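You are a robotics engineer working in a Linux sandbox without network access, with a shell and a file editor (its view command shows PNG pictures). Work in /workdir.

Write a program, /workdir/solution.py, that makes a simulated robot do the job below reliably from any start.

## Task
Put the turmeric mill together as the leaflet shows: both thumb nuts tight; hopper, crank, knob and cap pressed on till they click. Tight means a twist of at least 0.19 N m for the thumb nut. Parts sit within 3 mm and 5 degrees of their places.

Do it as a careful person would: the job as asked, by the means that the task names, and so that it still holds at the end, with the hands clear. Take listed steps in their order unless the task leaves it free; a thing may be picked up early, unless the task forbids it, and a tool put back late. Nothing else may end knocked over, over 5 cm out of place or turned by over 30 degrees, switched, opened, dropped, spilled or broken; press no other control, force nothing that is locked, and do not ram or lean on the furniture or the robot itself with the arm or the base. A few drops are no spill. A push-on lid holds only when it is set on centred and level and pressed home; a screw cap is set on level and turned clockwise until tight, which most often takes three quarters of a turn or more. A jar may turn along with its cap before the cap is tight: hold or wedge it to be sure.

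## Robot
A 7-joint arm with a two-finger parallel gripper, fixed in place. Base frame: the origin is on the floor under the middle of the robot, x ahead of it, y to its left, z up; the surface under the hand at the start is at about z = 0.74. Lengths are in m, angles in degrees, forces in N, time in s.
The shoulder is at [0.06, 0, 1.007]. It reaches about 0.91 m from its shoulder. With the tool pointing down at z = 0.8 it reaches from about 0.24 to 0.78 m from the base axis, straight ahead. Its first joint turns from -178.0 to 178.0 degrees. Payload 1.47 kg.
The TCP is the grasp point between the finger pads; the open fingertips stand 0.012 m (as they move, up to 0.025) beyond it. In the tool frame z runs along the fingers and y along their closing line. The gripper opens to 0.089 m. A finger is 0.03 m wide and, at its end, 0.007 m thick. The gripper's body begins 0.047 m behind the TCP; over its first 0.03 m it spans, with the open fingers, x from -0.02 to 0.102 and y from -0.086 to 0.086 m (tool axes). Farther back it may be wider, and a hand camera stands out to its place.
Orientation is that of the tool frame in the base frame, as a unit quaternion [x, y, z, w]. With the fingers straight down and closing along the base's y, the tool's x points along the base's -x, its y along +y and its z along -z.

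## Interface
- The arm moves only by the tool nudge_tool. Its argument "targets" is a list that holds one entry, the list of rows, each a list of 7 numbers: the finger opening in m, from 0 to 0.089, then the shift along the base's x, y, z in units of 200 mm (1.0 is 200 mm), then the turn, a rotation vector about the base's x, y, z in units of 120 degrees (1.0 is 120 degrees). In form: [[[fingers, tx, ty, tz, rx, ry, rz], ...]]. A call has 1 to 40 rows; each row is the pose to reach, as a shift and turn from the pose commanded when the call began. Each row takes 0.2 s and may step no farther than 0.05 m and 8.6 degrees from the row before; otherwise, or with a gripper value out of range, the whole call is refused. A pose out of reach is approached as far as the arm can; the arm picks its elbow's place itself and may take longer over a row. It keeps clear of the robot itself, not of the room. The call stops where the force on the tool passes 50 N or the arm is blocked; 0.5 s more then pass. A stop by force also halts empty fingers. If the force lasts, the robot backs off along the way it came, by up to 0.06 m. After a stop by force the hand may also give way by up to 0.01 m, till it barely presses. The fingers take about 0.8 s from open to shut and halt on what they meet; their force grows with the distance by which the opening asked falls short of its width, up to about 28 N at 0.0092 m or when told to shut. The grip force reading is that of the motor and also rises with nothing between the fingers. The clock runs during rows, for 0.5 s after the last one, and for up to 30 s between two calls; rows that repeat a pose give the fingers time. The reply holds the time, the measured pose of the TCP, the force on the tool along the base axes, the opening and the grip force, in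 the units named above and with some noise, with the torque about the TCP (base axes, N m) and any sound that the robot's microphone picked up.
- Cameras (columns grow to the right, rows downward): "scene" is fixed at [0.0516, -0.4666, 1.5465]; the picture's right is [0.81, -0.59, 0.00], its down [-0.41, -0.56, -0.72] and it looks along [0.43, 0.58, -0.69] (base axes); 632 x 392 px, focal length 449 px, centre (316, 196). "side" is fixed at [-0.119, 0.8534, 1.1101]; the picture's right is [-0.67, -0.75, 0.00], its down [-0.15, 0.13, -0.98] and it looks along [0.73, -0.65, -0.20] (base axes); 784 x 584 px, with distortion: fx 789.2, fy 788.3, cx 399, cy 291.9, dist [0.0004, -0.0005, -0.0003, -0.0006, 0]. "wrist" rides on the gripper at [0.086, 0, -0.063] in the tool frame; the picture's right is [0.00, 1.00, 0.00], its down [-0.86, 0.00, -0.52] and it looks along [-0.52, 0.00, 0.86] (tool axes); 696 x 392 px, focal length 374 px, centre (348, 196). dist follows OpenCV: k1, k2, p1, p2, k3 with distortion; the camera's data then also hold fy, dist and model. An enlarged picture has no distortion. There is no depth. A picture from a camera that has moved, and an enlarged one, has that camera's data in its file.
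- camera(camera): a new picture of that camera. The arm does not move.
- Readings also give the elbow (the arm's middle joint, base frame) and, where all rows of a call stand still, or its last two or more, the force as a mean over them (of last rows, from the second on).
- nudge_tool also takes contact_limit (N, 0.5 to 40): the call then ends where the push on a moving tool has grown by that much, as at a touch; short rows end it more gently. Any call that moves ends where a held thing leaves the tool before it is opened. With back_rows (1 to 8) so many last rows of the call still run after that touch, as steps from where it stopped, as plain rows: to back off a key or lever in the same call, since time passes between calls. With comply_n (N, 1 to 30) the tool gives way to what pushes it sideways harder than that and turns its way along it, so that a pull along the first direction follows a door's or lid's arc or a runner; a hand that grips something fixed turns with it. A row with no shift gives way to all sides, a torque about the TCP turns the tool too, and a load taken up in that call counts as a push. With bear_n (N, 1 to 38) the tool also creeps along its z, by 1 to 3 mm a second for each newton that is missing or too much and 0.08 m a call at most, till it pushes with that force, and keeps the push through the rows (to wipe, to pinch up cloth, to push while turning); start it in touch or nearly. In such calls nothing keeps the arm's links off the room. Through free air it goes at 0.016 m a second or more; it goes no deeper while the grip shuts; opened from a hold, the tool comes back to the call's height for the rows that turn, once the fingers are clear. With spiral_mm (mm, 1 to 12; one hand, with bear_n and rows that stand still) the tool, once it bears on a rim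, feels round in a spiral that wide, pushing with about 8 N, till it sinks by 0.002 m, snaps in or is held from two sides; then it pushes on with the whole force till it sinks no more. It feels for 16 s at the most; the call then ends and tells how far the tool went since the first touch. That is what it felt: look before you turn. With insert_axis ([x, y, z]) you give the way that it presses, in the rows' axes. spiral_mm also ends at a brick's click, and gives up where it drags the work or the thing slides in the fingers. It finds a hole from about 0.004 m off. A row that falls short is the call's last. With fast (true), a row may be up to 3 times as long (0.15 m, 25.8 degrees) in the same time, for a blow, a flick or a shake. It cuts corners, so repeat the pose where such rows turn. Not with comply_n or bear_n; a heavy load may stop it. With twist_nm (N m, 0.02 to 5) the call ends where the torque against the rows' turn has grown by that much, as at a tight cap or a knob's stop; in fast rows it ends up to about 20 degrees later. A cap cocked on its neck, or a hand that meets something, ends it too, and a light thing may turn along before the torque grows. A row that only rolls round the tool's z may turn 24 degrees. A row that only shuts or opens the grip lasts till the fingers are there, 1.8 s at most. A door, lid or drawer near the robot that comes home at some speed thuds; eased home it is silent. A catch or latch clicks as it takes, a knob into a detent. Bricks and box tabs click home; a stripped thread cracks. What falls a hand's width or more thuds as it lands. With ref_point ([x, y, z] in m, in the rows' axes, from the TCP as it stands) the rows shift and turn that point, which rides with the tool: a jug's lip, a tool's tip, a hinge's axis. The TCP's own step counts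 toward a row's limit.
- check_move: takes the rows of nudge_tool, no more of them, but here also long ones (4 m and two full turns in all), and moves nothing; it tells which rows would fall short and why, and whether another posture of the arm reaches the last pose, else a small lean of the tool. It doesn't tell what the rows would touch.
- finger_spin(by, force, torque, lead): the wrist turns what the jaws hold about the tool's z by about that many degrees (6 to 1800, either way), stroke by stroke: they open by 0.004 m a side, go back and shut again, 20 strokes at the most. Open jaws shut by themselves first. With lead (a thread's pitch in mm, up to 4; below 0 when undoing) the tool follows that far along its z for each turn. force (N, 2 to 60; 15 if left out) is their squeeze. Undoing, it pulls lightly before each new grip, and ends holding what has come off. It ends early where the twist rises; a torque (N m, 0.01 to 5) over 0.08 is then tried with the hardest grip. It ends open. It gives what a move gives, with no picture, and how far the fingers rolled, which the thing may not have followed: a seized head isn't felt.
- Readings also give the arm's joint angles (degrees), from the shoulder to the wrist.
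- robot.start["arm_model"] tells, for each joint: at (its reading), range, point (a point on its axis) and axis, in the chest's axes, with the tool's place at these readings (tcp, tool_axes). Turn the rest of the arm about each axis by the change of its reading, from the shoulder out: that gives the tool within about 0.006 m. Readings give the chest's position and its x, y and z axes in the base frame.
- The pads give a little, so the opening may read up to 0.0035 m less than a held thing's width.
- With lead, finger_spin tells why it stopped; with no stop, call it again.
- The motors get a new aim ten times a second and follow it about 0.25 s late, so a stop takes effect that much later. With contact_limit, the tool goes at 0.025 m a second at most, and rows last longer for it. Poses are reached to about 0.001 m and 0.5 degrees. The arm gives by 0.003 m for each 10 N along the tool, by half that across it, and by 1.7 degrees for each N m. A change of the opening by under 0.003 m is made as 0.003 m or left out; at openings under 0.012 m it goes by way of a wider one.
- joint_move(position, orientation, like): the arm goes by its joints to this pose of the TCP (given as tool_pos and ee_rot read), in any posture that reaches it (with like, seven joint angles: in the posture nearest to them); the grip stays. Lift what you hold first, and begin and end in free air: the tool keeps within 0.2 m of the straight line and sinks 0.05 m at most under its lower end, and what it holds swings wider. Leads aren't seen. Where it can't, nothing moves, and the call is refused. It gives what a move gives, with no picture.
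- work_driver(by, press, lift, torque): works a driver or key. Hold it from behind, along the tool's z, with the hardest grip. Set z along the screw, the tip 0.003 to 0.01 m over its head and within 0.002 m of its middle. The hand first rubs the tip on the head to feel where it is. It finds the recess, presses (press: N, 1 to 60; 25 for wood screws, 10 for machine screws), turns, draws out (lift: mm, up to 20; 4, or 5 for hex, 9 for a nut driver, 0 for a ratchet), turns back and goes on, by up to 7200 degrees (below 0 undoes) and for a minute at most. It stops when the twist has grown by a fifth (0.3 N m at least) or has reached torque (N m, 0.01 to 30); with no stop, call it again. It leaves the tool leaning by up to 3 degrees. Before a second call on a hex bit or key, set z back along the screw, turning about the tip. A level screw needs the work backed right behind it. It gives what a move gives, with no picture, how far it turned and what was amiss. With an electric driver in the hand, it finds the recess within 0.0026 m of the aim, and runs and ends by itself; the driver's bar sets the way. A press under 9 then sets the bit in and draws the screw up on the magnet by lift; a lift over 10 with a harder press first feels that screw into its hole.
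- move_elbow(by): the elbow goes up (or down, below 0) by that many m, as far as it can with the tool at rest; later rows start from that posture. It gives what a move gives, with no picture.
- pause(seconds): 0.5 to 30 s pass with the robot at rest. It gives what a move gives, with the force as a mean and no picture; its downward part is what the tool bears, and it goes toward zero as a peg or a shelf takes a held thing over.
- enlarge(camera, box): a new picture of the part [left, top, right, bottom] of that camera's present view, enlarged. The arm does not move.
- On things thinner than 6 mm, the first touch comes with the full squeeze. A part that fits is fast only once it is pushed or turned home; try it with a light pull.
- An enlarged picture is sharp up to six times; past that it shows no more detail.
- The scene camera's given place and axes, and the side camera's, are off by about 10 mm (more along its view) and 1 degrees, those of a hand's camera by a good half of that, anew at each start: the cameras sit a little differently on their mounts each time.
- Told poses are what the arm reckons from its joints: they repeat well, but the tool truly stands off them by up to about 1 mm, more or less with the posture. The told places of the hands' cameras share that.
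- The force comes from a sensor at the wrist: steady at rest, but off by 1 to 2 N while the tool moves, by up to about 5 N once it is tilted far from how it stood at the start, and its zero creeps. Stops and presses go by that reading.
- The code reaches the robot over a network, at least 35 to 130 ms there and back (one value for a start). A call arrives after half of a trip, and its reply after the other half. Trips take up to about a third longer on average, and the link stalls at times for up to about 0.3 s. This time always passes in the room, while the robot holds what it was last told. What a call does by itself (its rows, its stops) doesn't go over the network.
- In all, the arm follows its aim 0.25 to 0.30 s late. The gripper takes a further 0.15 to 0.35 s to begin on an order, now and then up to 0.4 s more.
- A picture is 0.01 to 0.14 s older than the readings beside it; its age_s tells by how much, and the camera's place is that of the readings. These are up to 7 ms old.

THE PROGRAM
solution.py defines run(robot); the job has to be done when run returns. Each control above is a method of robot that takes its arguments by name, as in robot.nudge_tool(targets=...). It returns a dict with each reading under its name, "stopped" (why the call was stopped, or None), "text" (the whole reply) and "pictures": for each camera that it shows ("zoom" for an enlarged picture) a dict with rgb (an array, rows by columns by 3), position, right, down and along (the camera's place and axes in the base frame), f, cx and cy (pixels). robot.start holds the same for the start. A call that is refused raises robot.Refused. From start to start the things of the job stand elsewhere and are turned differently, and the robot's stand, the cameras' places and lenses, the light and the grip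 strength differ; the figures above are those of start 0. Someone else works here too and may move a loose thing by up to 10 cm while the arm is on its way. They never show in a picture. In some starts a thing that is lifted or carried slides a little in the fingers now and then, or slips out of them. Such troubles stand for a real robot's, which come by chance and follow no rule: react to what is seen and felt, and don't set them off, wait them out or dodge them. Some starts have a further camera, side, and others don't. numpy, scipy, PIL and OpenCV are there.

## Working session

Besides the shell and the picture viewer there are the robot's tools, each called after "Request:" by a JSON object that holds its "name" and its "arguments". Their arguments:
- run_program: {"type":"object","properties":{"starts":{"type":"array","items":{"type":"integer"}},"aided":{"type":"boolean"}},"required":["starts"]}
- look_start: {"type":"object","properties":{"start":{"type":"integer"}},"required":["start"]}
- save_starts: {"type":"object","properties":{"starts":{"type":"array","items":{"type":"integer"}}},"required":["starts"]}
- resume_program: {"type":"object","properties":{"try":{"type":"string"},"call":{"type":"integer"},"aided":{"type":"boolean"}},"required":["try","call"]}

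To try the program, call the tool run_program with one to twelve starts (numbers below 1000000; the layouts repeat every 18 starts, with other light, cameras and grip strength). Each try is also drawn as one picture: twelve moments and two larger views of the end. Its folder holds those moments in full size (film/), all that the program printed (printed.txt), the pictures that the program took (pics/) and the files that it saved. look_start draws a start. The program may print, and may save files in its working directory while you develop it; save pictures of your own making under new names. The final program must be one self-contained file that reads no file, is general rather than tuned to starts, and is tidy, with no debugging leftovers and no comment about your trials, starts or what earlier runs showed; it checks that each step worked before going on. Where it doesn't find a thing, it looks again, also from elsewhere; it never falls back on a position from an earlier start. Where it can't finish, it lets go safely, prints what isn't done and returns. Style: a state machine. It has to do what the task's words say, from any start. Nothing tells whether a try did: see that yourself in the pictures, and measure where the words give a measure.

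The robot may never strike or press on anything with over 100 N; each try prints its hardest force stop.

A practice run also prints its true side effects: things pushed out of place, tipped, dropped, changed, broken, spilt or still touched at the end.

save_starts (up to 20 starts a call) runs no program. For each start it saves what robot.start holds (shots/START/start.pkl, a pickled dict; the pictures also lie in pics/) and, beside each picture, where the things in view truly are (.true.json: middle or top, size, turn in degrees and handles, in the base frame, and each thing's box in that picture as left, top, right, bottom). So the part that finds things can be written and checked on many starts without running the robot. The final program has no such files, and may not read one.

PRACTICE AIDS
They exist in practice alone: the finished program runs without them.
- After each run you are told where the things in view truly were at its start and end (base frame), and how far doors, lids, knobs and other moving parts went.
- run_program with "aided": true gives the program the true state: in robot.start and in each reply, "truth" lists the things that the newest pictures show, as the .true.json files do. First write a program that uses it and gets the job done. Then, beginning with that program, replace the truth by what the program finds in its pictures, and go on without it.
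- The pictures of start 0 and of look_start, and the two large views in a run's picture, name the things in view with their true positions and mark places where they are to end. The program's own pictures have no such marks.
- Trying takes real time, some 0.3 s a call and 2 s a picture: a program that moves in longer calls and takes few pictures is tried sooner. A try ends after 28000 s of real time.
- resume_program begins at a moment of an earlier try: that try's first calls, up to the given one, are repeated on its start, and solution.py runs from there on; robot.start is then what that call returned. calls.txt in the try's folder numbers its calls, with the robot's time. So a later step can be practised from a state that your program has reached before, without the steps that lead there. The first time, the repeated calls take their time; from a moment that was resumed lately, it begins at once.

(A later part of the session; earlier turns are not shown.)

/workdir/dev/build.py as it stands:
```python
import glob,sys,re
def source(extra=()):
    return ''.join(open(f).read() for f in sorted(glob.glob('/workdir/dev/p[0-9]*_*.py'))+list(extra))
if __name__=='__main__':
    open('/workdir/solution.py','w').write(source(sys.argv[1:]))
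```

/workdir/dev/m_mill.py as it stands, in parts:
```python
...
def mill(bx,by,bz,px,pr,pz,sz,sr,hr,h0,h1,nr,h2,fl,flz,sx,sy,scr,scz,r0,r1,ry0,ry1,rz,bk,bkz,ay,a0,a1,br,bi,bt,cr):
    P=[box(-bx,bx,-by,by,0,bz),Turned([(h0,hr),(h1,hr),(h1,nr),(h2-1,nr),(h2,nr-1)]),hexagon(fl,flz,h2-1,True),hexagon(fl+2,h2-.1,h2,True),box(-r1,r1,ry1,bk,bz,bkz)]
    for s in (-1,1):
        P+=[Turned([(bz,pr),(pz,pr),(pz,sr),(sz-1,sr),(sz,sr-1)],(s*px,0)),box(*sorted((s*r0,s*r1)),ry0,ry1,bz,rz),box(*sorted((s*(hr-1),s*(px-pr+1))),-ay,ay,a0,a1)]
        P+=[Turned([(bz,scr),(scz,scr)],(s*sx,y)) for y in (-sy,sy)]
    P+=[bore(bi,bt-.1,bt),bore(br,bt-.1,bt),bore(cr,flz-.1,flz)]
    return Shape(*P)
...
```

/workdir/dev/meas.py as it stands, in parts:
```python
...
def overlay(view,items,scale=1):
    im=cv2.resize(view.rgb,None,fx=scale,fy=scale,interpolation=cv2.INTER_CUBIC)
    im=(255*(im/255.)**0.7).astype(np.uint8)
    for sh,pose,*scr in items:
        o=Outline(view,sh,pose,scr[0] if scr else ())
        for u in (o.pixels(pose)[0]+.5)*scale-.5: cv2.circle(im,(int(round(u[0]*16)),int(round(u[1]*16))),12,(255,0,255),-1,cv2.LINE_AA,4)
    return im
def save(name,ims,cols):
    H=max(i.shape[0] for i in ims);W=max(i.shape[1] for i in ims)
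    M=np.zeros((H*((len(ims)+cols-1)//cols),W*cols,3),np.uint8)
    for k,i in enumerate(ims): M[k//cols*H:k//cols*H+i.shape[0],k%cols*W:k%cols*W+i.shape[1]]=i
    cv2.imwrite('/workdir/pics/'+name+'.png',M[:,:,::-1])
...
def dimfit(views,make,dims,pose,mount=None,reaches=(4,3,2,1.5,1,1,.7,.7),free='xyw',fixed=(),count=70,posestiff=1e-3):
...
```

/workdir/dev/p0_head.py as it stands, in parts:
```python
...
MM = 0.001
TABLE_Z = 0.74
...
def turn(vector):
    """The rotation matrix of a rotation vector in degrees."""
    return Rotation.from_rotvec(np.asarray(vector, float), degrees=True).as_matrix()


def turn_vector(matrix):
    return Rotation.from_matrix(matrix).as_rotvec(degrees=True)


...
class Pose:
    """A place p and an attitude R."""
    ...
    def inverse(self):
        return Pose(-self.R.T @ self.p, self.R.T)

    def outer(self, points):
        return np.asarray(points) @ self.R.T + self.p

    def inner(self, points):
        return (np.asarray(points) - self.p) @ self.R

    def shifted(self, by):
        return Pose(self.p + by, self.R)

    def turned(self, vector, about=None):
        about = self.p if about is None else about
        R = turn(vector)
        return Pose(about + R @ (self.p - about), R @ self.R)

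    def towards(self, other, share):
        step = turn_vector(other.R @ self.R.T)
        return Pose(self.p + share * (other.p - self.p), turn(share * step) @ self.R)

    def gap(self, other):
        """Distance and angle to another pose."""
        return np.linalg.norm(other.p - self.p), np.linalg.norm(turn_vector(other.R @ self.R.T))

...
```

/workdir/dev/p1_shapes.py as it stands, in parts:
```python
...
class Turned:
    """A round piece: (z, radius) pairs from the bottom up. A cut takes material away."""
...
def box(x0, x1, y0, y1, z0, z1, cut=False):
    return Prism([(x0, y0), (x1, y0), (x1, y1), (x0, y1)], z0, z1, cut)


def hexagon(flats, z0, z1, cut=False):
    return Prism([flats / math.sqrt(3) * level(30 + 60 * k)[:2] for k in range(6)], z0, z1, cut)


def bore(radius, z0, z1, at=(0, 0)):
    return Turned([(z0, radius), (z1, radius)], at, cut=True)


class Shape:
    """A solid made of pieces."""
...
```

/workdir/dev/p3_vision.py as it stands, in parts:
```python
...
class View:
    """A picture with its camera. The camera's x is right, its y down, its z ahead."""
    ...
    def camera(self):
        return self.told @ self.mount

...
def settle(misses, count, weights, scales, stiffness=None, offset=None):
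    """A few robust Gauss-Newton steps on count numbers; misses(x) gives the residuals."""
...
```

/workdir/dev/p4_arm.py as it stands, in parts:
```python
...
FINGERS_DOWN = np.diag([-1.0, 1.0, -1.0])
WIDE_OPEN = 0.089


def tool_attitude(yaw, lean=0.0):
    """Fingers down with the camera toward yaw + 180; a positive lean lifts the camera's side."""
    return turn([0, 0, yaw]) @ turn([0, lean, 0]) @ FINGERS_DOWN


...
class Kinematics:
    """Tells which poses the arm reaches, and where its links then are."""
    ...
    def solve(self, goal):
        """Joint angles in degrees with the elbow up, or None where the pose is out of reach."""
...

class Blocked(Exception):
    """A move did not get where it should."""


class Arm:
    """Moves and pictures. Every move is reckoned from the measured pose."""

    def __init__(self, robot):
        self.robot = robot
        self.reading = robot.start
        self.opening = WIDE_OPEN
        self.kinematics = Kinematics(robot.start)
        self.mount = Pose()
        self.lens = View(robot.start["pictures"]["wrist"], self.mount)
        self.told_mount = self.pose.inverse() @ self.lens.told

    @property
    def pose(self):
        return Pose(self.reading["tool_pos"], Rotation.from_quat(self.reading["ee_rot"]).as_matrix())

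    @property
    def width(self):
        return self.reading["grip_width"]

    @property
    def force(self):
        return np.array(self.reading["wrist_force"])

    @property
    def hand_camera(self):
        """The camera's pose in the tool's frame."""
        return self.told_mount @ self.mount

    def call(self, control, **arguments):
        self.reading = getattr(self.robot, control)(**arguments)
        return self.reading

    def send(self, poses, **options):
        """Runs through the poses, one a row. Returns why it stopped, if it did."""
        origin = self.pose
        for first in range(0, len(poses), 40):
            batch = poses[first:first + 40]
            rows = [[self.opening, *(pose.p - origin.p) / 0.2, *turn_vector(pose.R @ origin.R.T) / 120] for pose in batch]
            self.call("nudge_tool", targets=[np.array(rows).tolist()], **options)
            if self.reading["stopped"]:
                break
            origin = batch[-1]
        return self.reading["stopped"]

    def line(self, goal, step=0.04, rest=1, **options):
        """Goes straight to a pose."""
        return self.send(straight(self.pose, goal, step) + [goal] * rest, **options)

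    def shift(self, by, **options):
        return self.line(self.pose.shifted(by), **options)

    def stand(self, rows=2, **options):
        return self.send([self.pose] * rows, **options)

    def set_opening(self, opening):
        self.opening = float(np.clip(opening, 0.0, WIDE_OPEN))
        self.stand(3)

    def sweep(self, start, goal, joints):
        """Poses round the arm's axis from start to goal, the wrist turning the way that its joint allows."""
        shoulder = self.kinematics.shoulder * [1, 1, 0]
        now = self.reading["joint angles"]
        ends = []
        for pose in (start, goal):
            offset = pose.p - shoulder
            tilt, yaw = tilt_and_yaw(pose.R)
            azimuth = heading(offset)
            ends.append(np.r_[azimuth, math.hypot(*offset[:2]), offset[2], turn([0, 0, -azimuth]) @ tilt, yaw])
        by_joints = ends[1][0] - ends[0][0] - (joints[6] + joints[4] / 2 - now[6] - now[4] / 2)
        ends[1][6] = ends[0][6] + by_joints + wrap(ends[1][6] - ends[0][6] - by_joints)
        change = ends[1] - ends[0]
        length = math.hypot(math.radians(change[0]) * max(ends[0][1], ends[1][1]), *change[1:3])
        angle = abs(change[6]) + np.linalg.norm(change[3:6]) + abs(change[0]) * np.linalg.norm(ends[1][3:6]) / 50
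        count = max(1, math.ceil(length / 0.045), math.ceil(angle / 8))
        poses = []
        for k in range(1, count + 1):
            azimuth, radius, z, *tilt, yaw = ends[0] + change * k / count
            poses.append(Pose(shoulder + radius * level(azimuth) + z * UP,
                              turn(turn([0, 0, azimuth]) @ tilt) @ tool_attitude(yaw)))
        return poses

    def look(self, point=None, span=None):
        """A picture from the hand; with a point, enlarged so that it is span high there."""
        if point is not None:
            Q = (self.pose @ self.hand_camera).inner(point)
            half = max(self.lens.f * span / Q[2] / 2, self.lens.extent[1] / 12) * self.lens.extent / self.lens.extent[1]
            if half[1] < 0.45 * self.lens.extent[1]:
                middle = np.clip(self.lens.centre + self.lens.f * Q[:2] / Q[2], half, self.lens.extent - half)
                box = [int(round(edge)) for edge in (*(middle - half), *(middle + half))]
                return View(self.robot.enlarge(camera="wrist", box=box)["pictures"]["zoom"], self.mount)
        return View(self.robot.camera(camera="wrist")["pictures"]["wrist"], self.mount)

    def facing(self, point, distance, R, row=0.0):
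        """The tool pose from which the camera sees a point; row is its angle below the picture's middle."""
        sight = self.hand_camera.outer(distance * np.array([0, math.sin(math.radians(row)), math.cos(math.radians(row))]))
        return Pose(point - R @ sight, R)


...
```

```bash
cd /workdir && python3 - <<'E'
exec(open('/workdir/dev/meas.py').read())
np.set_printoptions(precision=2,suppress=True)
D=pickle.load(open('/workdir/runs/007_start0/out.pkl','rb'));D2=pickle.load(open('/workdir/runs/008_start0/out.pkl','rb'))
N=Pose([0.086,0,-0.063],np.array([[0,1,0],[-0.856,0,-0.517],[-0.517,0,0.856]]).T); N.R=Rotation.from_matrix(N.R).as_matrix()
L=[p for k in D for p in D[k] if k not in('millz','tip','holder')]+D2['mill']
A=[];b=[];rot=[]
for p in L:
    v=View(p,Pose()); R=v.told.R@N.R.T
    A.append(np.c_[R,np.eye(3)]);b.append((v.told.p-p['tp'])/MM); rot.append(turn_vector(R@p['tR'].T))
A=np.vstack(A);b=np.concatenate(b);x=np.linalg.lstsq(A,b,rcond=None)[0];print(x,(b-A@x).reshape(-1,3).std(0),len(L)); print('rot base',np.mean(rot,0),np.std(rot,0))
E=(b-A[:,:3]@x[:3]).reshape(-1,3)
for p,e in list(zip(L,E))[::4]: print(p['tp'],e)
E
```

```text
[ 86.22  -0.03 -63.16   0.2   -0.85   0.18] [0.13 0.17 0.16] 68
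rot base [-0.05 -0.09  0.01] [0.04 0.05 0.06]
[0.49 0.14 0.97] [ 0.06 -1.26  0.06]
[0.62 0.19 1.01] [ 0.11 -0.7   0.27]
[0.67 0.13 1.01] [ 0.19 -0.9   0.04]
[0.62 0.12 1.02] [ 0.19 -0.76  0.01]
[0.49 0.31 0.94] [ 0.51 -0.92  0.33]
[0.66 0.34 0.99] [-0.03 -0.68 -0.19]
[0.62 0.24 0.95] [ 0.48 -0.83  0.26]
[0.48 0.01 0.94] [ 0.13 -1.03  0.06]
[ 0.38 -0.14  0.94] [ 0.09 -0.78  0.3 ]
[ 0.4  -0.29  0.94] [ 0.16 -1.2   0.42]
[ 0.55 -0.29  0.94] [ 0.2  -0.7   0.31]
[ 0.57 -0.07  0.94] [ 0.29 -0.61  0.08]
[0.49 0.16 0.95] [ 0.18 -0.99 -0.15]
[0.55 0.02 0.95] [ 0.03 -0.9   0.21]
[0.47 0.15 1.14] [ 0.15 -0.91  0.09]
[0.52 0.19 0.95] [-0.17 -0.89  0.1 ]
[0.55 0.12 1.15] [ 0.24 -0.61 -0.08]
```

```bash
cd /workdir
cat > dev/p2_parts.py <<'E'

# ---------------------------------------------------------------- the mill and its parts
# The mill's axes, as the leaflet's reader sees it: x to the right, y to the back, z up from the table.

POST_X = 50


def mill_shape():
    pieces = [box(-68.6, 68.6, -47.4, 47.4, 0.8, 9.8), box(-31, 31, 31.4, 36, 9.8, 21.8),
              Turned([(53.9, 27), (80, 27), (80, 24.5), (87.1, 24.5), (88, 23.6)]),
              hexagon(37, 62, 87.2, cut=True), hexagon(39, 87.9, 88, cut=True),
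              bore(5.35, 66.3, 66.4), bore(7.35, 66.3, 66.4)]
    for side in (-1, 1):
        pieces += [Turned([(9.8, 8), (133.6, 8), (133.6, 3), (157, 3), (158, 2)], (side * POST_X, 0)),
                   box(side * 28.8 - 2.1, side * 28.8 + 2.1, -39.5, 31.4, 9.8, 17.3),
                   box(side * 34.5 - 8.5, side * 34.5 + 8.5, -6.8, 6.8, 57, 72.9)]
        pieces += [Turned([(9.8, 4.1), (10.6, 4.1)], (side * 59.2, y)) for y in (-37.1, 37.1)]
    return Shape(*pieces)


def tube(profile, radius):
    return Shape(Turned(profile), bore(radius, profile[0][0], profile[-1][0]))


MILL = mill_shape()
HOLDER = Shape(box(-34, 34, -34, 34, 0, 4), box(-21.5, 21.5, -21.5, 21.5, 4, 29.3), bore(6, 4, 29.3))
SHAPES = {
    "ring burr": Shape(hexagon(36, 0, 34), bore(13.4, 0, 34)),
    "scoop": Shape(box(-25.5, 25.5, -30.6, 30.6, 0.4, 33.6), box(-21.6, 21.6, -26.7, 26.7, 5, 33.6, cut=True),
                   box(-6.3, 6.3, -71.2, -30.6, 13.3, 26)),
    "spindle": Shape(Turned([(0, 4), (1, 5), (119.5, 5), (119.5, 3.5), (128, 3.5), (129, 2.5)])),
    "spacer": tube([(0.3, 8), (11.7, 8)], 5.35),
    "cone burr": tube([(0, 12.2), (16, 8), (27, 8)], 5.35),
    "auger": Shape(Turned([(0, 7.9), (20, 7.9)]), Turned([(3, 10.5), (16.5, 10.5)]), bore(5.8, 0, 20)),
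    "hopper": Shape(Turned([(0, 28), (16.5, 28), (35, 37), (43.7, 37)]),
                    Turned([(0, 24.9), (16.5, 24.9), (33, 34.1), (43.7, 34.1)], cut=True)),
    "bridge": Shape(box(-61.9, 61.9, -12.9, 12.9, 0.2, 9.7), bore(8.25, 0.2, 9.7),
                    bore(3.35, 0.2, 9.7, (-POST_X, 0)), bore(3.35, 0.2, 9.7, (POST_X, 0))),
    "bush": tube([(0, 7.8), (9, 7.8), (9, 11.5), (17.9, 11.5)], 5.35),
    "thumb nut": tube([(0, 7.5), (5, 7.5), (5, 12.7), (13.8, 12.7)], 3.45),
    "fineness ring": tube([(0.3, 17.6), (10.2, 17.6), (11, 17)], 5.5),
    "crank": Shape(Turned([(0.2, 11), (11.7, 11)]), box(9, 73.9, -6.9, 6.9, 0.6, 7.6), bore(5.3, 0.2, 11.7),
                   Turned([(7.6, 4), (23.2, 4), (24.2, 3)], (66, 0))),
    "cap": Shape(Turned([(0, 9), (12, 9), (14.6, 7.7)])),
    "knob": Shape(Turned([(0, 9), (15.3, 9), (21, 13), (30.2, 13), (35, 10.3), (38, 5.5)]), bore(4.7, 0, 15)),
}

E
python3 - <<'E'
s=open('/workdir/dev/p4_arm.py').read()
a=s.index('class Blocked'); 
s=s[:a]+'''class Arm:
    """Moves and pictures. Every move is reckoned from the measured pose."""

    def __init__(self, robot):
        self.robot = robot
        self.reading = robot.start
        self.opening = WIDE_OPEN
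        self.kinematics = Kinematics(robot.start)
        self.mount = Pose()
        self.offsets = []
        self.lens = self.view(robot.start["pictures"]["wrist"])

    @property
    def read_pose(self):
        return Pose(self.reading["tool_pos"], Rotation.from_quat(self.reading["ee_rot"]).as_matrix())

    @property
    def pose(self):
        """The tool's pose, without the steady offset between its reading and the camera's."""
        offset = np.median(self.offsets, 0)
        return self.read_pose.shifted(offset[:3]).turned(offset[3:])

    @property
    def joints(self):
        return np.array(self.reading["joint angles"])

    @property
    def width(self):
        return self.reading["grip_width"]

    @property
    def force(self):
        return np.array(self.reading["wrist_force"])

    @property
    def hand_camera(self):
        """The camera's pose in the tool's frame."""
        return TOLD_CAMERA @ self.mount

    def call(self, control, **arguments):
        self.reading = getattr(self.robot, control)(**arguments)
        return self.reading["stopped"]

    def send(self, poses, **options):
        """Runs through the poses, one a row. Returns why it stopped, if it did."""
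        origin = self.pose
        for first in range(0, len(poses), 40):
            batch = poses[first:first + 40]
            rows = [[self.opening, *(pose.p - origin.p) / 0.2, *turn_vector(pose.R @ origin.R.T) / 120] for pose in batch]
            if self.call("nudge_tool", targets=[np.array(rows).tolist()], **options):
                break
            origin = batch[-1]
        return self.reading["stopped"]

    def line(self, goal, step=0.03, rest=1, **options):
        """Goes straight to a pose."""
        return self.send(straight(self.pose, goal, step) + [goal] * rest, **options)

    def shift(self, by, **options):
        return self.line(self.pose.shifted(by), **options)

    def stand(self, rows=2, **options):
        return self.send([self.pose] * rows, **options)

    def set_opening(self, opening):
        self.opening = float(np.clip(opening, 0.0, WIDE_OPEN))
        self.stand(3)

    def swing(self, goal, joints):
        """Goes to a pose by the joints, in free air."""
        offset = np.median(self.offsets, 0)
        goal = goal.shifted(-offset[:3]).turned(-offset[3:])
        return self.call("joint_move", position=goal.p.tolist(), like=joints.tolist(),
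                         orientation=Rotation.from_matrix(goal.R).as_quat().tolist())

    def view(self, picture):
        view = View(picture, self.mount)
        tool, read = view.told @ TOLD_CAMERA.inverse(), self.read_pose
        self.offsets.append(np.r_[tool.p - read.p, turn_vector(tool.R @ read.R.T)])
        return view

    def look(self, point=None, span=None):
        """A picture from the hand; with a point, enlarged so that it is span high there."""
        if point is not None:
            Q = (self.pose @ self.hand_camera).inner(point)
            half = max(self.lens.f * span / Q[2] / 2, self.lens.extent[1] / 12) * self.lens.extent / self.lens.extent[1]
            if half[1] < 0.45 * self.lens.extent[1]:
                middle = np.clip(self.lens.centre + self.lens.f * Q[:2] / Q[2], half, self.lens.extent - half)
                frame = [int(round(edge)) for edge in (*(middle - half), *(middle + half))]
                return self.view(self.robot.enlarge(camera="wrist", box=frame)["pictures"]["zoom"])
        return self.view(self.robot.camera(camera="wrist")["pictures"]["wrist"])

    def facing(self, point, distance, R, row=0.0):
        """The tool pose from which the camera sees a point; row is its angle below the picture's middle."""
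        sight = distance * np.array([0, math.sin(math.radians(row)), math.cos(math.radians(row))])
        return Pose(point - R @ self.hand_camera.outer(sight), R)


def straight(start, goal, step):
    distance, angle = start.gap(goal)
    count = max(1, math.ceil(distance / step), math.ceil(angle / 8))
    return [start.towards(goal, k / count) for k in range(1, count + 1)]

'''
s=s.replace('''WIDE_OPEN = 0.089
''','''WIDE_OPEN = 0.089
TOLD_CAMERA = Pose([0.0862, 0, -0.0632], turn([0, -31.13, 0]) @ turn([0, 0, 90]))
''')
open('/workdir/dev/p4_arm.py','w').write(s)
E
cat > dev/x_survey.py <<'E'

import pickle
def dump(v,arm): return dict(rgb=v.rgb,position=v.told.p,right=v.told.R[:,0],down=v.told.R[:,1],along=v.told.R[:,2],f=v.f,cx=v.centre[0]+.5,cy=v.centre[1]+.5,tp=arm.pose.p,tR=arm.pose.R)
def run(robot):
    arm=Arm(robot); out=[];log=[]
    for x,y,yaw,lean in [(0.5,0.38,-160,20),(0.76,0.36,-160,40),(0.78,0.03,-180,40),(0.76,-0.28,-200,40),(0.5,-0.26,-200,20),(0.5,0.06,-180,20)]:
        goal=arm.facing(np.array([x,y,TABLE_Z]),0.43,tool_attitude(yaw,lean))
        q=arm.kinematics.solve(goal)
        if q is None: log.append(f'no {x} {y}'); continue
        arm.swing(goal,q); arm.stand(1)
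        out.append(dump(arm.look(),arm)); log.append(f'{goal.p.round(3)} {q.round()} {np.round(arm.offsets[-1],4)}')
    pickle.dump(out,open('survey.pkl','wb')); open('log.txt','w').write('\n'.join(log))
E
python3 dev/build.py dev/x_survey.py; python3 - <<'E'
exec(open('/workdir/dev/meas.py').read())
print(TOLD_CAMERA.R.T.round(4))
st=pickle.load(open('/workdir/shots/0/start.pkl','rb'))
class R: start=st
arm=Arm(R)
for x,y,yaw,lean in [(0.5,0.38,-160,20),(0.76,0.36,-160,40),(0.78,0.03,-180,40),(0.76,-0.28,-200,40),(0.5,-0.26,-200,20),(0.5,0.06,-180,20)]:
    goal=arm.facing(np.array([x,y,TABLE_Z]),0.43,tool_attitude(yaw,lean)); print(goal.p.round(3),arm.kinematics.solve(goal))
E
```

```text
[[ 0.     1.     0.   ]
 [-0.856  0.    -0.517]
 [-0.517  0.     0.856]]
[0.522 0.388 1.073] [42.49084384  9.82844687  0.         93.73434562 -8.84968944 58.16207883
 25.94724602]
[0.674 0.329 1.061] [ 28.95506662  17.14238118   0.          96.7391194  -12.74573905
  27.02092145  18.28267956]
[0.688 0.03  1.061] [  2.90261152   4.21689997   0.         114.02960931  -4.97421328
  21.86794628   6.84076108]
[ 0.674 -0.249  1.061] [-22.20003536  10.40012161   0.         106.24025523   3.54000594
  23.42501327  -4.92845772]
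[ 0.522 -0.268  1.073] [-31.5030031   -4.49326211   0.         111.07359767   4.84860244
  53.89115458 -13.68780097]
[0.524 0.06  1.073] [  8.56693029 -17.49016771   0.         123.93995586  -3.61693683
  53.8185482   10.20104786]
```

Request:
{"name": "run_program", "arguments": {"starts": [0,1,2,3,4,6,7,9,12,15]}}

```text
start 0: the program ran to its end; ended at 19 s after 18 calls; force stops 0; side effects: none; picture: runs/010_start0/film.png
truly, at the start (base frame, m): catch scoop middle [0.491, 0.313, 0.757], turned 116.0 degrees; six-sided ring burr middle [0.75, 0.221, 0.757], turned 54.0 degrees; mill spindle middle [0.64, 0.37, 0.808], turned -66.0 degrees; brass spacer middle [0.593, 0.512, 0.746], turned -42.0 degrees; cone burr middle [0.622, 0.242, 0.753], turned 93.0 degrees; feed auger middle [0.483, 0.004, 0.75], turned 173.0 degrees; bearing bridge middle [0.388, -0.062, 0.745], turned 84.0 degrees; flanged bush middle [0.431, -0.23, 0.749], turned 44.0 degrees; fineness ring middle [0.58, -0.215, 0.745], turned 170.0 degrees; brass hopper middle [0.799, 0.068, 0.762], turned 54.0 degrees; thumb nut middle [0.707, 0.135, 0.747], turned -96.0 degrees; thumb nut middle [0.569, -0.069, 0.747], turned 69.0 degrees; mill crank middle [0.496, 0.154, 0.752], turned -82.0 degrees; crank knob middle [0.553, 0.019, 0.753], turned -95.0 degrees; red spindle cap middle [0.714, -0.131, 0.747], turned 6.0 degrees
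truly, at the end (base frame, m): catch scoop middle [0.491, 0.313, 0.757], turned 116.0 degrees; six-sided ring burr middle [0.75, 0.221, 0.757], turned 54.0 degrees; mill spindle middle [0.64, 0.37, 0.808], turned -66.0 degrees; brass spacer middle [0.593, 0.512, 0.746], turned -42.0 degrees; cone burr middle [0.622, 0.242, 0.753], turned 93.0 degrees; feed auger middle [0.483, 0.004, 0.75], turned 173.0 degrees; bearing bridge middle [0.388, -0.062, 0.745], turned 84.0 degrees; flanged bush middle [0.431, -0.23, 0.749], turned 44.0 degrees; fineness ring middle [0.58, -0.215, 0.745], turned 170.0 degrees; brass hopper middle [0.799, 0.068, 0.762], turned 54.0 degrees; thumb nut middle [0.707, 0.135, 0.747], turned -96.0 degrees; thumb nut middle [0.569, -0.069, 0.747], turned 69.0 degrees; mill crank middle [0.496, 0.154, 0.752], turned -82.0 degrees; crank knob middle [0.553, 0.019, 0.753], turned -95.0 degrees; red spindle cap middle [0.714, -0.131, 0.747], turned 6.0 degrees

start 1: the program ran to its end; ended at 20 s after 18 calls; force stops 0; side effects: none; picture: runs/010_start1/film.png
truly, at the start (base frame, m): catch scoop middle [0.43, 0.236, 0.757], turned -81.0 degrees; six-sided ring burr middle [0.526, 0.56, 0.757], turned 14.0 degrees; mill spindle middle [0.681, 0.337, 0.808], turned -74.0 degrees; brass spacer middle [0.537, 0.423, 0.746], turned -18.0 degrees; cone burr middle [0.684, 0.451, 0.753], turned 15.0 degrees; feed auger middle [0.48, 0.407, 0.75], turned -21.0 degrees; bearing bridge middle [0.719, 0.175, 0.745], turned -110.0 degrees; flanged bush middle [0.52, 0.139, 0.749], turned 36.0 degrees; fineness ring middle [0.387, 0.101, 0.745], turned 87.0 degrees; brass hopper middle [0.56, -0.188, 0.762], turned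 -81.0 degrees; thumb nut middle [0.735, -0.077, 0.747], turned 2.0 degrees; thumb nut middle [0.763, -0.263, 0.747], turned -156.0 degrees; mill crank middle [0.526, -0.089, 0.752], turned 159.0 degrees; crank knob middle [0.438, -0.166, 0.753], turned 24.0 degrees; red spindle cap middle [0.735, -0.032, 0.747], turned -173.0 degrees
truly, at the end (base frame, m): catch scoop middle [0.43, 0.236, 0.757], turned -81.0 degrees; six-sided ring burr middle [0.526, 0.56, 0.757], turned 14.0 degrees; mill spindle middle [0.681, 0.337, 0.808], turned -74.0 degrees; brass spacer middle [0.537, 0.423, 0.746], turned -18.0 degrees; cone burr middle [0.684, 0.451, 0.753], turned 15.0 degrees; feed auger middle [0.48, 0.407, 0.75], turned -21.0 degrees; bearing bridge middle [0.719, 0.175, 0.745], turned -110.0 degrees; flanged bush middle [0.52, 0.139, 0.749], turned 36.0 degrees; fineness ring middle [0.387, 0.101, 0.745], turned 87.0 degrees; brass hopper middle [0.56, -0.188, 0.762], turned -81.0 degrees; thumb nut middle [0.735, -0.077, 0.747], turned 2.0 degrees; thumb nut middle [0.763, -0.263, 0.747], turned -156.0 degrees; mill crank middle [0.526, -0.089, 0.752], turned 159.0 degrees; crank knob middle [0.438, -0.166, 0.753], turned 24.0 degrees; red spindle cap middle [0.735, -0.032, 0.747], turned -173.0 degrees

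start 2: the program ran to its end; ended at 18 s after 18 calls; force stops 0; side effects: none; picture: runs/010_start2/film.png
truly, at the start (base frame, m): catch scoop middle [0.71, 0.231, 0.757], turned 73.0 degrees; six-sided ring burr middle [0.592, 0.187, 0.757], turned 41.0 degrees; mill spindle middle [0.648, 0.345, 0.808], turned -90.0 degrees; brass spacer middle [0.749, 0.37, 0.746], turned 42.0 degrees; cone burr middle [0.553, 0.371, 0.753], turned 151.0 degrees; feed auger middle [0.532, 0.101, 0.75], turned 14.0 degrees; bearing bridge middle [0.554, -0.328, 0.745], turned -31.0 degrees; flanged bush middle [0.485, 0.107, 0.749], turned -61.0 degrees; fineness ring middle [0.67, -0.352, 0.745], turned 146.0 degrees; brass hopper middle [0.549, -0.164, 0.762], turned -10.0 degrees; thumb nut middle [0.453, -0.241, 0.747], turned -95.0 degrees; thumb nut middle [0.416, 0.033, 0.747], turned 33.0 degrees; mill crank middle [0.672, -0.06, 0.752], turned -61.0 degrees; crank knob middle [0.737, -0.212, 0.753], turned 32.0 degrees; red spindle cap middle [0.531, 0.036, 0.747], turned 0.0 degrees
truly, at the end (base frame, m): catch scoop middle [0.71, 0.231, 0.757], turned 73.0 degrees; six-sided ring burr middle [0.592, 0.187, 0.757], turned 41.0 degrees; mill spindle middle [0.648, 0.345, 0.808], turned -90.0 degrees; brass spacer middle [0.749, 0.37, 0.746], turned 42.0 degrees; cone burr middle [0.553, 0.371, 0.753], turned 151.0 degrees; feed auger middle [0.532, 0.101, 0.75], turned 14.0 degrees; bearing bridge middle [0.554, -0.328, 0.745], turned -31.0 degrees; flanged bush middle [0.485, 0.107, 0.749], turned -61.0 degrees; fineness ring middle [0.67, -0.352, 0.745], turned 146.0 degrees; brass hopper middle [0.549, -0.164, 0.762], turned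 -10.0 degrees; thumb nut middle [0.453, -0.241, 0.747], turned -95.0 degrees; thumb nut middle [0.416, 0.033, 0.747], turned 33.0 degrees; mill crank middle [0.672, -0.06, 0.752], turned -61.0 degrees; crank knob middle [0.737, -0.212, 0.753], turned 32.0 degrees; red spindle cap middle [0.531, 0.036, 0.747], turned 0.0 degrees; spindle holder middle [0.648, 0.345, 0.755], turned -90.0 degrees

start 3: the program ran to its end; ended at 20 s after 18 calls; force stops 0; side effects: none; picture: runs/010_start3/film.png
truly, at the start (base frame, m): catch scoop middle [0.534, 0.09, 0.757], turned 178.0 degrees; six-sided ring burr middle [0.67, 0.091, 0.757], turned 92.0 degrees; mill spindle middle [0.561, 0.231, 0.808], turned -107.0 degrees; brass spacer middle [0.65, 0.327, 0.746], turned 138.0 degrees; cone burr middle [0.381, 0.024, 0.753], turned 98.0 degrees; feed auger middle [0.466, 0.325, 0.75], turned 126.0 degrees; bearing bridge middle [0.653, -0.267, 0.745], turned -127.0 degrees; flanged bush middle [0.452, -0.099, 0.749], turned 87.0 degrees; fineness ring middle [0.748, -0.295, 0.745], turned 40.0 degrees; brass hopper middle [0.747, -0.041, 0.762], turned 20.0 degrees; thumb nut middle [0.551, -0.357, 0.747], turned 150.0 degrees; thumb nut middle [0.566, -0.2, 0.747], turned -137.0 degrees; mill crank middle [0.837, -0.308, 0.752], turned 63.0 degrees; crank knob middle [0.52, -0.11, 0.753], turned 169.0 degrees; red spindle cap middle [0.804, -0.239, 0.747], turned -174.0 degrees
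truly, at the end (base frame, m): catch scoop middle [0.534, 0.09, 0.757], turned 178.0 degrees; six-sided ring burr middle [0.67, 0.091, 0.757], turned 92.0 degrees; mill spindle middle [0.561, 0.231, 0.808], turned -107.0 degrees; brass spacer middle [0.65, 0.327, 0.746], turned 138.0 degrees; cone burr middle [0.381, 0.024, 0.753], turned 98.0 degrees; feed auger middle [0.466, 0.325, 0.75], turned 126.0 degrees; bearing bridge middle [0.653, -0.267, 0.745], turned -127.0 degrees; flanged bush middle [0.452, -0.099, 0.749], turned 87.0 degrees; fineness ring middle [0.748, -0.295, 0.745], turned 40.0 degrees; brass hopper middle [0.747, -0.041, 0.762], turned 20.0 degrees; thumb nut middle [0.551, -0.357, 0.747], turned 150.0 degrees; thumb nut middle [0.566, -0.2, 0.747], turned -137.0 degrees; mill crank middle [0.837, -0.308, 0.752], turned 63.0 degrees; crank knob middle [0.52, -0.11, 0.753], turned 169.0 degrees; red spindle cap middle [0.804, -0.239, 0.747], turned -174.0 degrees; spindle holder middle [0.561, 0.231, 0.755], turned -107.0 degrees

start 4: the program ran to its end; ended at 21 s after 18 calls; force stops 0; side effects: none; picture: runs/010_start4/film.png
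truly, at the start (base frame, m): catch scoop middle [0.717, 0.229, 0.757], turned 151.0 degrees; six-sided ring burr middle [0.607, 0.204, 0.757], turned 146.0 degrees; mill spindle middle [0.667, 0.39, 0.808], turned -85.0 degrees; brass spacer middle [0.462, 0.244, 0.746], turned -83.0 degrees; cone burr middle [0.451, 0.297, 0.753], turned -2.0 degrees; feed auger middle [0.624, -0.041, 0.75], turned -71.0 degrees; bearing bridge middle [0.851, -0.293, 0.745], turned -47.0 degrees; flanged bush middle [0.459, -0.15, 0.749], turned 167.0 degrees; fineness ring middle [0.644, -0.128, 0.745], turned 57.0 degrees; brass hopper middle [0.393, 0.158, 0.762], turned -131.0 degrees; thumb nut middle [0.727, 0.111, 0.747], turned 177.0 degrees; thumb nut middle [0.639, -0.339, 0.747], turned -22.0 degrees; mill crank middle [0.503, -0.072, 0.752], turned -90.0 degrees; crank knob middle [0.564, -0.036, 0.753], turned -161.0 degrees; red spindle cap middle [0.618, -0.197, 0.747], turned -65.0 degrees
truly, at the end (base frame, m): catch scoop middle [0.717, 0.229, 0.757], turned 151.0 degrees; six-sided ring burr middle [0.607, 0.204, 0.757], turned 146.0 degrees; mill spindle middle [0.667, 0.39, 0.808], turned -85.0 degrees; brass spacer middle [0.462, 0.244, 0.746], turned -83.0 degrees; cone burr middle [0.451, 0.297, 0.753], turned -2.0 degrees; feed auger middle [0.624, -0.041, 0.75], turned -71.0 degrees; bearing bridge middle [0.851, -0.293, 0.745], turned -47.0 degrees; flanged bush middle [0.459, -0.15, 0.749], turned 167.0 degrees; fineness ring middle [0.644, -0.128, 0.745], turned 57.0 degrees; brass hopper middle [0.393, 0.158, 0.762], turned -131.0 degrees; thumb nut middle [0.727, 0.111, 0.747], turned 177.0 degrees; thumb nut middle [0.639, -0.339, 0.747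], turned -22.0 degrees; mill crank middle [0.503, -0.072, 0.752], turned -90.0 degrees; crank knob middle [0.564, -0.036, 0.753], turned -161.0 degrees; red spindle cap middle [0.618, -0.197, 0.747], turned -65.0 degrees

start 6: the program ran to its end; ended at 18 s after 18 calls; force stops 0; side effects: none; picture: runs/010_start6/film.png
truly, at the start (base frame, m): catch scoop middle [0.456, 0.073, 0.757], turned 59.0 degrees; six-sided ring burr middle [0.629, 0.327, 0.757], turned -42.0 degrees; mill spindle middle [0.644, 0.194, 0.808], turned -97.0 degrees; brass spacer middle [0.703, 0.277, 0.746], turned -159.0 degrees; cone burr middle [0.574, 0.432, 0.753], turned -135.0 degrees; feed auger middle [0.728, 0.164, 0.75], turned -99.0 degrees; bearing bridge middle [0.517, -0.065, 0.745], turned -81.0 degrees; flanged bush middle [0.707, -0.147, 0.749], turned -80.0 degrees; fineness ring middle [0.683, -0.437, 0.745], turned -76.0 degrees; brass hopper middle [0.881, -0.098, 0.762], turned -23.0 degrees; thumb nut middle [0.769, -0.238, 0.747], turned 152.0 degrees; thumb nut middle [0.893, -0.223, 0.747], turned 53.0 degrees; mill crank middle [0.633, -0.145, 0.752], turned 81.0 degrees; crank knob middle [0.709, -0.32, 0.753], turned -29.0 degrees; red spindle cap middle [0.429, -0.164, 0.747], turned -123.0 degrees
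truly, at the end (base frame, m): catch scoop middle [0.456, 0.073, 0.757], turned 59.0 degrees; six-sided ring burr middle [0.629, 0.327, 0.757], turned -42.0 degrees; mill spindle middle [0.644, 0.194, 0.808], turned -97.0 degrees; brass spacer middle [0.703, 0.277, 0.746], turned -159.0 degrees; cone burr middle [0.574, 0.432, 0.753], turned -135.0 degrees; feed auger middle [0.728, 0.164, 0.75], turned -99.0 degrees; bearing bridge middle [0.517, -0.065, 0.745], turned -81.0 degrees; flanged bush middle [0.707, -0.147, 0.749], turned -80.0 degrees; fineness ring middle [0.683, -0.437, 0.745], turned -76.0 degrees; brass hopper middle [0.881, -0.098, 0.762], turned -23.0 degrees; thumb nut middle [0.769, -0.238, 0.747], turned 152.0 degrees; thumb nut middle [0.893, -0.223, 0.747], turned 53.0 degrees; mill crank middle [0.633, -0.145, 0.752], turned 81.0 degrees; crank knob middle [0.709, -0.32, 0.753], turned -29.0 degrees; red spindle cap middle [0.429, -0.164, 0.747], turned -123.0 degrees; spindle holder middle [0.644, 0.194, 0.755], turned -97.0 degrees

start 7: the program ran to its end; ended at 19 s after 18 calls; force stops 0; side effects: none; picture: runs/010_start7/film.png
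truly, at the start (base frame, m): catch scoop middle [0.445, 0.01, 0.757], turned 115.0 degrees; six-sided ring burr middle [0.606, -0.061, 0.757], turned 78.0 degrees; mill spindle middle [0.572, 0.381, 0.808], turned -72.0 degrees; brass spacer middle [0.31, 0.258, 0.746], turned 126.0 degrees; cone burr middle [0.465, 0.298, 0.753], turned -156.0 degrees; feed auger middle [0.595, 0.554, 0.75], turned 166.0 degrees; bearing bridge middle [0.671, 0.242, 0.745], turned 96.0 degrees; flanged bush middle [0.712, -0.231, 0.749], turned 87.0 degrees; fineness ring middle [0.568, -0.252, 0.745], turned -66.0 degrees; brass hopper middle [0.556, -0.163, 0.762], turned 111.0 degrees; thumb nut middle [0.415, 0.228, 0.747], turned -5.0 degrees; thumb nut middle [0.544, -0.312, 0.747], turned 5.0 degrees; mill crank middle [0.437, -0.333, 0.752], turned -55.0 degrees; crank knob middle [0.42, -0.092, 0.753], turned -47.0 degrees; red spindle cap middle [0.887, -0.127, 0.747], turned 109.0 degrees; spindle holder middle [0.572, 0.381, 0.755], turned -72.0 degrees
truly, at the end (base frame, m): catch scoop middle [0.445, 0.01, 0.757], turned 115.0 degrees; six-sided ring burr middle [0.606, -0.061, 0.757], turned 78.0 degrees; mill spindle middle [0.572, 0.381, 0.808], turned -72.0 degrees; brass spacer middle [0.31, 0.258, 0.746], turned 126.0 degrees; cone burr middle [0.465, 0.298, 0.753], turned -156.0 degrees; feed auger middle [0.595, 0.554, 0.75], turned 166.0 degrees; bearing bridge middle [0.671, 0.242, 0.745], turned 96.0 degrees; flanged bush middle [0.712, -0.231, 0.749], turned 87.0 degrees; fineness ring middle [0.568, -0.252, 0.745], turned -66.0 degrees; brass hopper middle [0.556, -0.163, 0.762], turned 111.0 degrees; thumb nut middle [0.415, 0.228, 0.747],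 turned -5.0 degrees; thumb nut middle [0.544, -0.312, 0.747], turned 5.0 degrees; mill crank middle [0.437, -0.333, 0.752], turned -55.0 degrees; crank knob middle [0.42, -0.092, 0.753], turned -47.0 degrees; red spindle cap middle [0.887, -0.127, 0.747], turned 109.0 degrees

start 9: the program ran to its end; ended at 18 s after 18 calls; force stops 0; side effects: none; picture: runs/010_start9/film.png
truly, at the start (base frame, m): catch scoop middle [0.531, 0.39, 0.757], turned 42.0 degrees; six-sided ring burr middle [0.579, 0.568, 0.757], turned 111.0 degrees; mill spindle middle [0.691, 0.378, 0.808], turned -63.0 degrees; brass spacer middle [0.494, 0.296, 0.746], turned 11.0 degrees; cone burr middle [0.486, 0.209, 0.753], turned 86.0 degrees; feed auger middle [0.67, 0.172, 0.75], turned 172.0 degrees; bearing bridge middle [0.759, -0.136, 0.745], turned -100.0 degrees; flanged bush middle [0.554, -0.127, 0.749], turned 70.0 degrees; fineness ring middle [0.391, 0.073, 0.745], turned 73.0 degrees; brass hopper middle [0.724, -0.323, 0.762], turned -177.0 degrees; thumb nut middle [0.707, 0.093, 0.747], turned -123.0 degrees; thumb nut middle [0.657, -0.147, 0.747], turned 94.0 degrees; mill crank middle [0.484, 0.109, 0.752], turned 137.0 degrees; crank knob middle [0.599, -0.348, 0.753], turned -11.0 degrees; red spindle cap middle [0.575, -0.277, 0.747], turned 39.0 degrees; lemon scent wick middle [0.538, -0.45, 0.758], turned -90.0 degrees
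truly, at the end (base frame, m): catch scoop middle [0.531, 0.39, 0.757], turned 42.0 degrees; six-sided ring burr middle [0.579, 0.568, 0.757], turned 111.0 degrees; mill spindle middle [0.691, 0.378, 0.808], turned -63.0 degrees; brass spacer middle [0.494, 0.296, 0.746], turned 11.0 degrees; cone burr middle [0.486, 0.209, 0.753], turned 86.0 degrees; feed auger middle [0.67, 0.172, 0.75], turned 172.0 degrees; bearing bridge middle [0.759, -0.136, 0.745], turned -100.0 degrees; flanged bush middle [0.554, -0.127, 0.749], turned 70.0 degrees; fineness ring middle [0.391, 0.073, 0.745], turned 73.0 degrees; brass hopper middle [0.724, -0.323, 0.762], turned -177.0 degrees; thumb nut middle [0.707, 0.093, 0.747], turned -123.0 degrees; thumb nut middle [0.657, -0.147, 0.747], turned 94.0 degrees; mill crank middle [0.484, 0.109, 0.752], turned 137.0 degrees; crank knob middle [0.599, -0.348, 0.753], turned -11.0 degrees; red spindle cap middle [0.575, -0.277, 0.747], turned 39.0 degrees

start 12: the program ran to its end; ended at 23 s after 18 calls; force stops 0; side effects: none; picture: runs/010_start12/film.png
truly, at the start (base frame, m): catch scoop middle [0.469, 0.484, 0.757], turned -49.0 degrees; six-sided ring burr middle [0.684, 0.387, 0.757], turned 37.0 degrees; mill spindle middle [0.687, 0.285, 0.808], turned -74.0 degrees; brass spacer middle [0.482, 0.34, 0.746], turned -81.0 degrees; cone burr middle [0.71, 0.131, 0.753], turned -74.0 degrees; feed auger middle [0.562, 0.447, 0.75], turned -42.0 degrees; bearing bridge middle [0.46, 0.074, 0.745], turned -42.0 degrees; flanged bush middle [0.537, -0.031, 0.749], turned 121.0 degrees; fineness ring middle [0.478, -0.136, 0.745], turned -23.0 degrees; brass hopper middle [0.766, 0.048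, 0.762], turned -103.0 degrees; thumb nut middle [0.538, 0.232, 0.747], turned 66.0 degrees; thumb nut middle [0.555, -0.127, 0.747], turned 41.0 degrees; mill crank middle [0.674, -0.174, 0.752], turned 24.0 degrees; crank knob middle [0.785, -0.064, 0.753], turned -56.0 degrees; red spindle cap middle [0.759, -0.142, 0.747], turned 153.0 degrees
truly, at the end (base frame, m): catch scoop middle [0.469, 0.484, 0.757], turned -49.0 degrees; six-sided ring burr middle [0.684, 0.387, 0.757], turned 37.0 degrees; mill spindle middle [0.687, 0.285, 0.808], turned -74.0 degrees; brass spacer middle [0.482, 0.34, 0.746], turned -81.0 degrees; cone burr middle [0.71, 0.131, 0.753], turned -74.0 degrees; feed auger middle [0.562, 0.447, 0.75], turned -42.0 degrees; bearing bridge middle [0.46, 0.074, 0.745], turned -42.0 degrees; flanged bush middle [0.537, -0.031, 0.749], turned 121.0 degrees; fineness ring middle [0.478, -0.136, 0.745], turned -23.0 degrees; brass hopper middle [0.766, 0.048, 0.762], turned -103.0 degrees; thumb nut middle [0.538, 0.232, 0.747], turned 66.0 degrees; thumb nut middle [0.555, -0.127, 0.747], turned 41.0 degrees; mill crank middle [0.674, -0.174, 0.752], turned 24.0 degrees; crank knob middle [0.785, -0.064, 0.753], turned -56.0 degrees; red spindle cap middle [0.759, -0.142, 0.747], turned 153.0 degrees; spindle holder middle [0.687, 0.285, 0.755], turned -74.0 degrees

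start 15: the program ran to its end; ended at 18 s after 18 calls; force stops 0; side effects: none; picture: runs/010_start15/film.png
truly, at the start (base frame, m): catch scoop middle [0.679, 0.02, 0.757], turned 29.0 degrees; six-sided ring burr middle [0.649, 0.367, 0.757], turned -83.0 degrees; mill spindle middle [0.667, 0.481, 0.808], turned -115.0 degrees; brass spacer middle [0.542, 0.453, 0.746], turned 65.0 degrees; cone burr middle [0.72, 0.384, 0.753], turned 72.0 degrees; feed auger middle [0.49, 0.243, 0.75], turned -5.0 degrees; bearing bridge middle [0.498, 0.032, 0.745], turned -168.0 degrees; flanged bush middle [0.549, 0.109, 0.749], turned -80.0 degrees; fineness ring middle [0.574, -0.103, 0.745], turned -115.0 degrees; brass hopper middle [0.775, 0.231, 0.762], turned 89.0 degrees; thumb nut middle [0.566, 0.197, 0.747], turned 81.0 degrees; thumb nut middle [0.516, -0.244, 0.747], turned -87.0 degrees; mill crank middle [0.395, 0.159, 0.752], turned 140.0 degrees; crank knob middle [0.701, -0.15, 0.753], turned -82.0 degrees; red spindle cap middle [0.493, -0.131, 0.747], turned -170.0 degrees
truly, at the end (base frame, m): catch scoop middle [0.679, 0.02, 0.757], turned 29.0 degrees; six-sided ring burr middle [0.649, 0.367, 0.757], turned -83.0 degrees; mill spindle middle [0.667, 0.481, 0.808], turned -115.0 degrees; brass spacer middle [0.542, 0.453, 0.746], turned 65.0 degrees; cone burr middle [0.72, 0.384, 0.753], turned 72.0 degrees; feed auger middle [0.49, 0.243, 0.75], turned -5.0 degrees; bearing bridge middle [0.498, 0.032, 0.745], turned -168.0 degrees; flanged bush middle [0.549, 0.109, 0.749], turned -80.0 degrees; fineness ring middle [0.574, -0.103, 0.745], turned -115.0 degrees; brass hopper middle [0.775, 0.231, 0.762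], turned 89.0 degrees; thumb nut middle [0.566, 0.197, 0.747], turned 81.0 degrees; thumb nut middle [0.516, -0.244, 0.747], turned -87.0 degrees; mill crank middle [0.395, 0.159, 0.752], turned 140.0 degrees; crank knob middle [0.701, -0.15, 0.753], turned -82.0 degrees; red spindle cap middle [0.493, -0.131, 0.747], turned -170.0 degrees
```

```bash
cd /workdir; ls -d runs/* | tail -10 | xargs; python3 - <<'E'
exec(open('/workdir/dev/meas.py').read())
import glob
ims=[]
for s in (6,12):
    D=pickle.load(open(sorted(glob.glob(f'/workdir/runs/*_start{s}/survey.pkl'))[-1],'rb'))
    ims+=[cv2.resize(d['rgb'],None,fx=.75,fy=.75,interpolation=cv2.INTER_AREA) for d in D]
save('m1',ims,3)
E
```

```text
runs/010_start0 runs/010_start1 runs/010_start12 runs/010_start15 runs/010_start2 runs/010_start3 runs/010_start4 runs/010_start6 runs/010_start7 runs/010_start9
```

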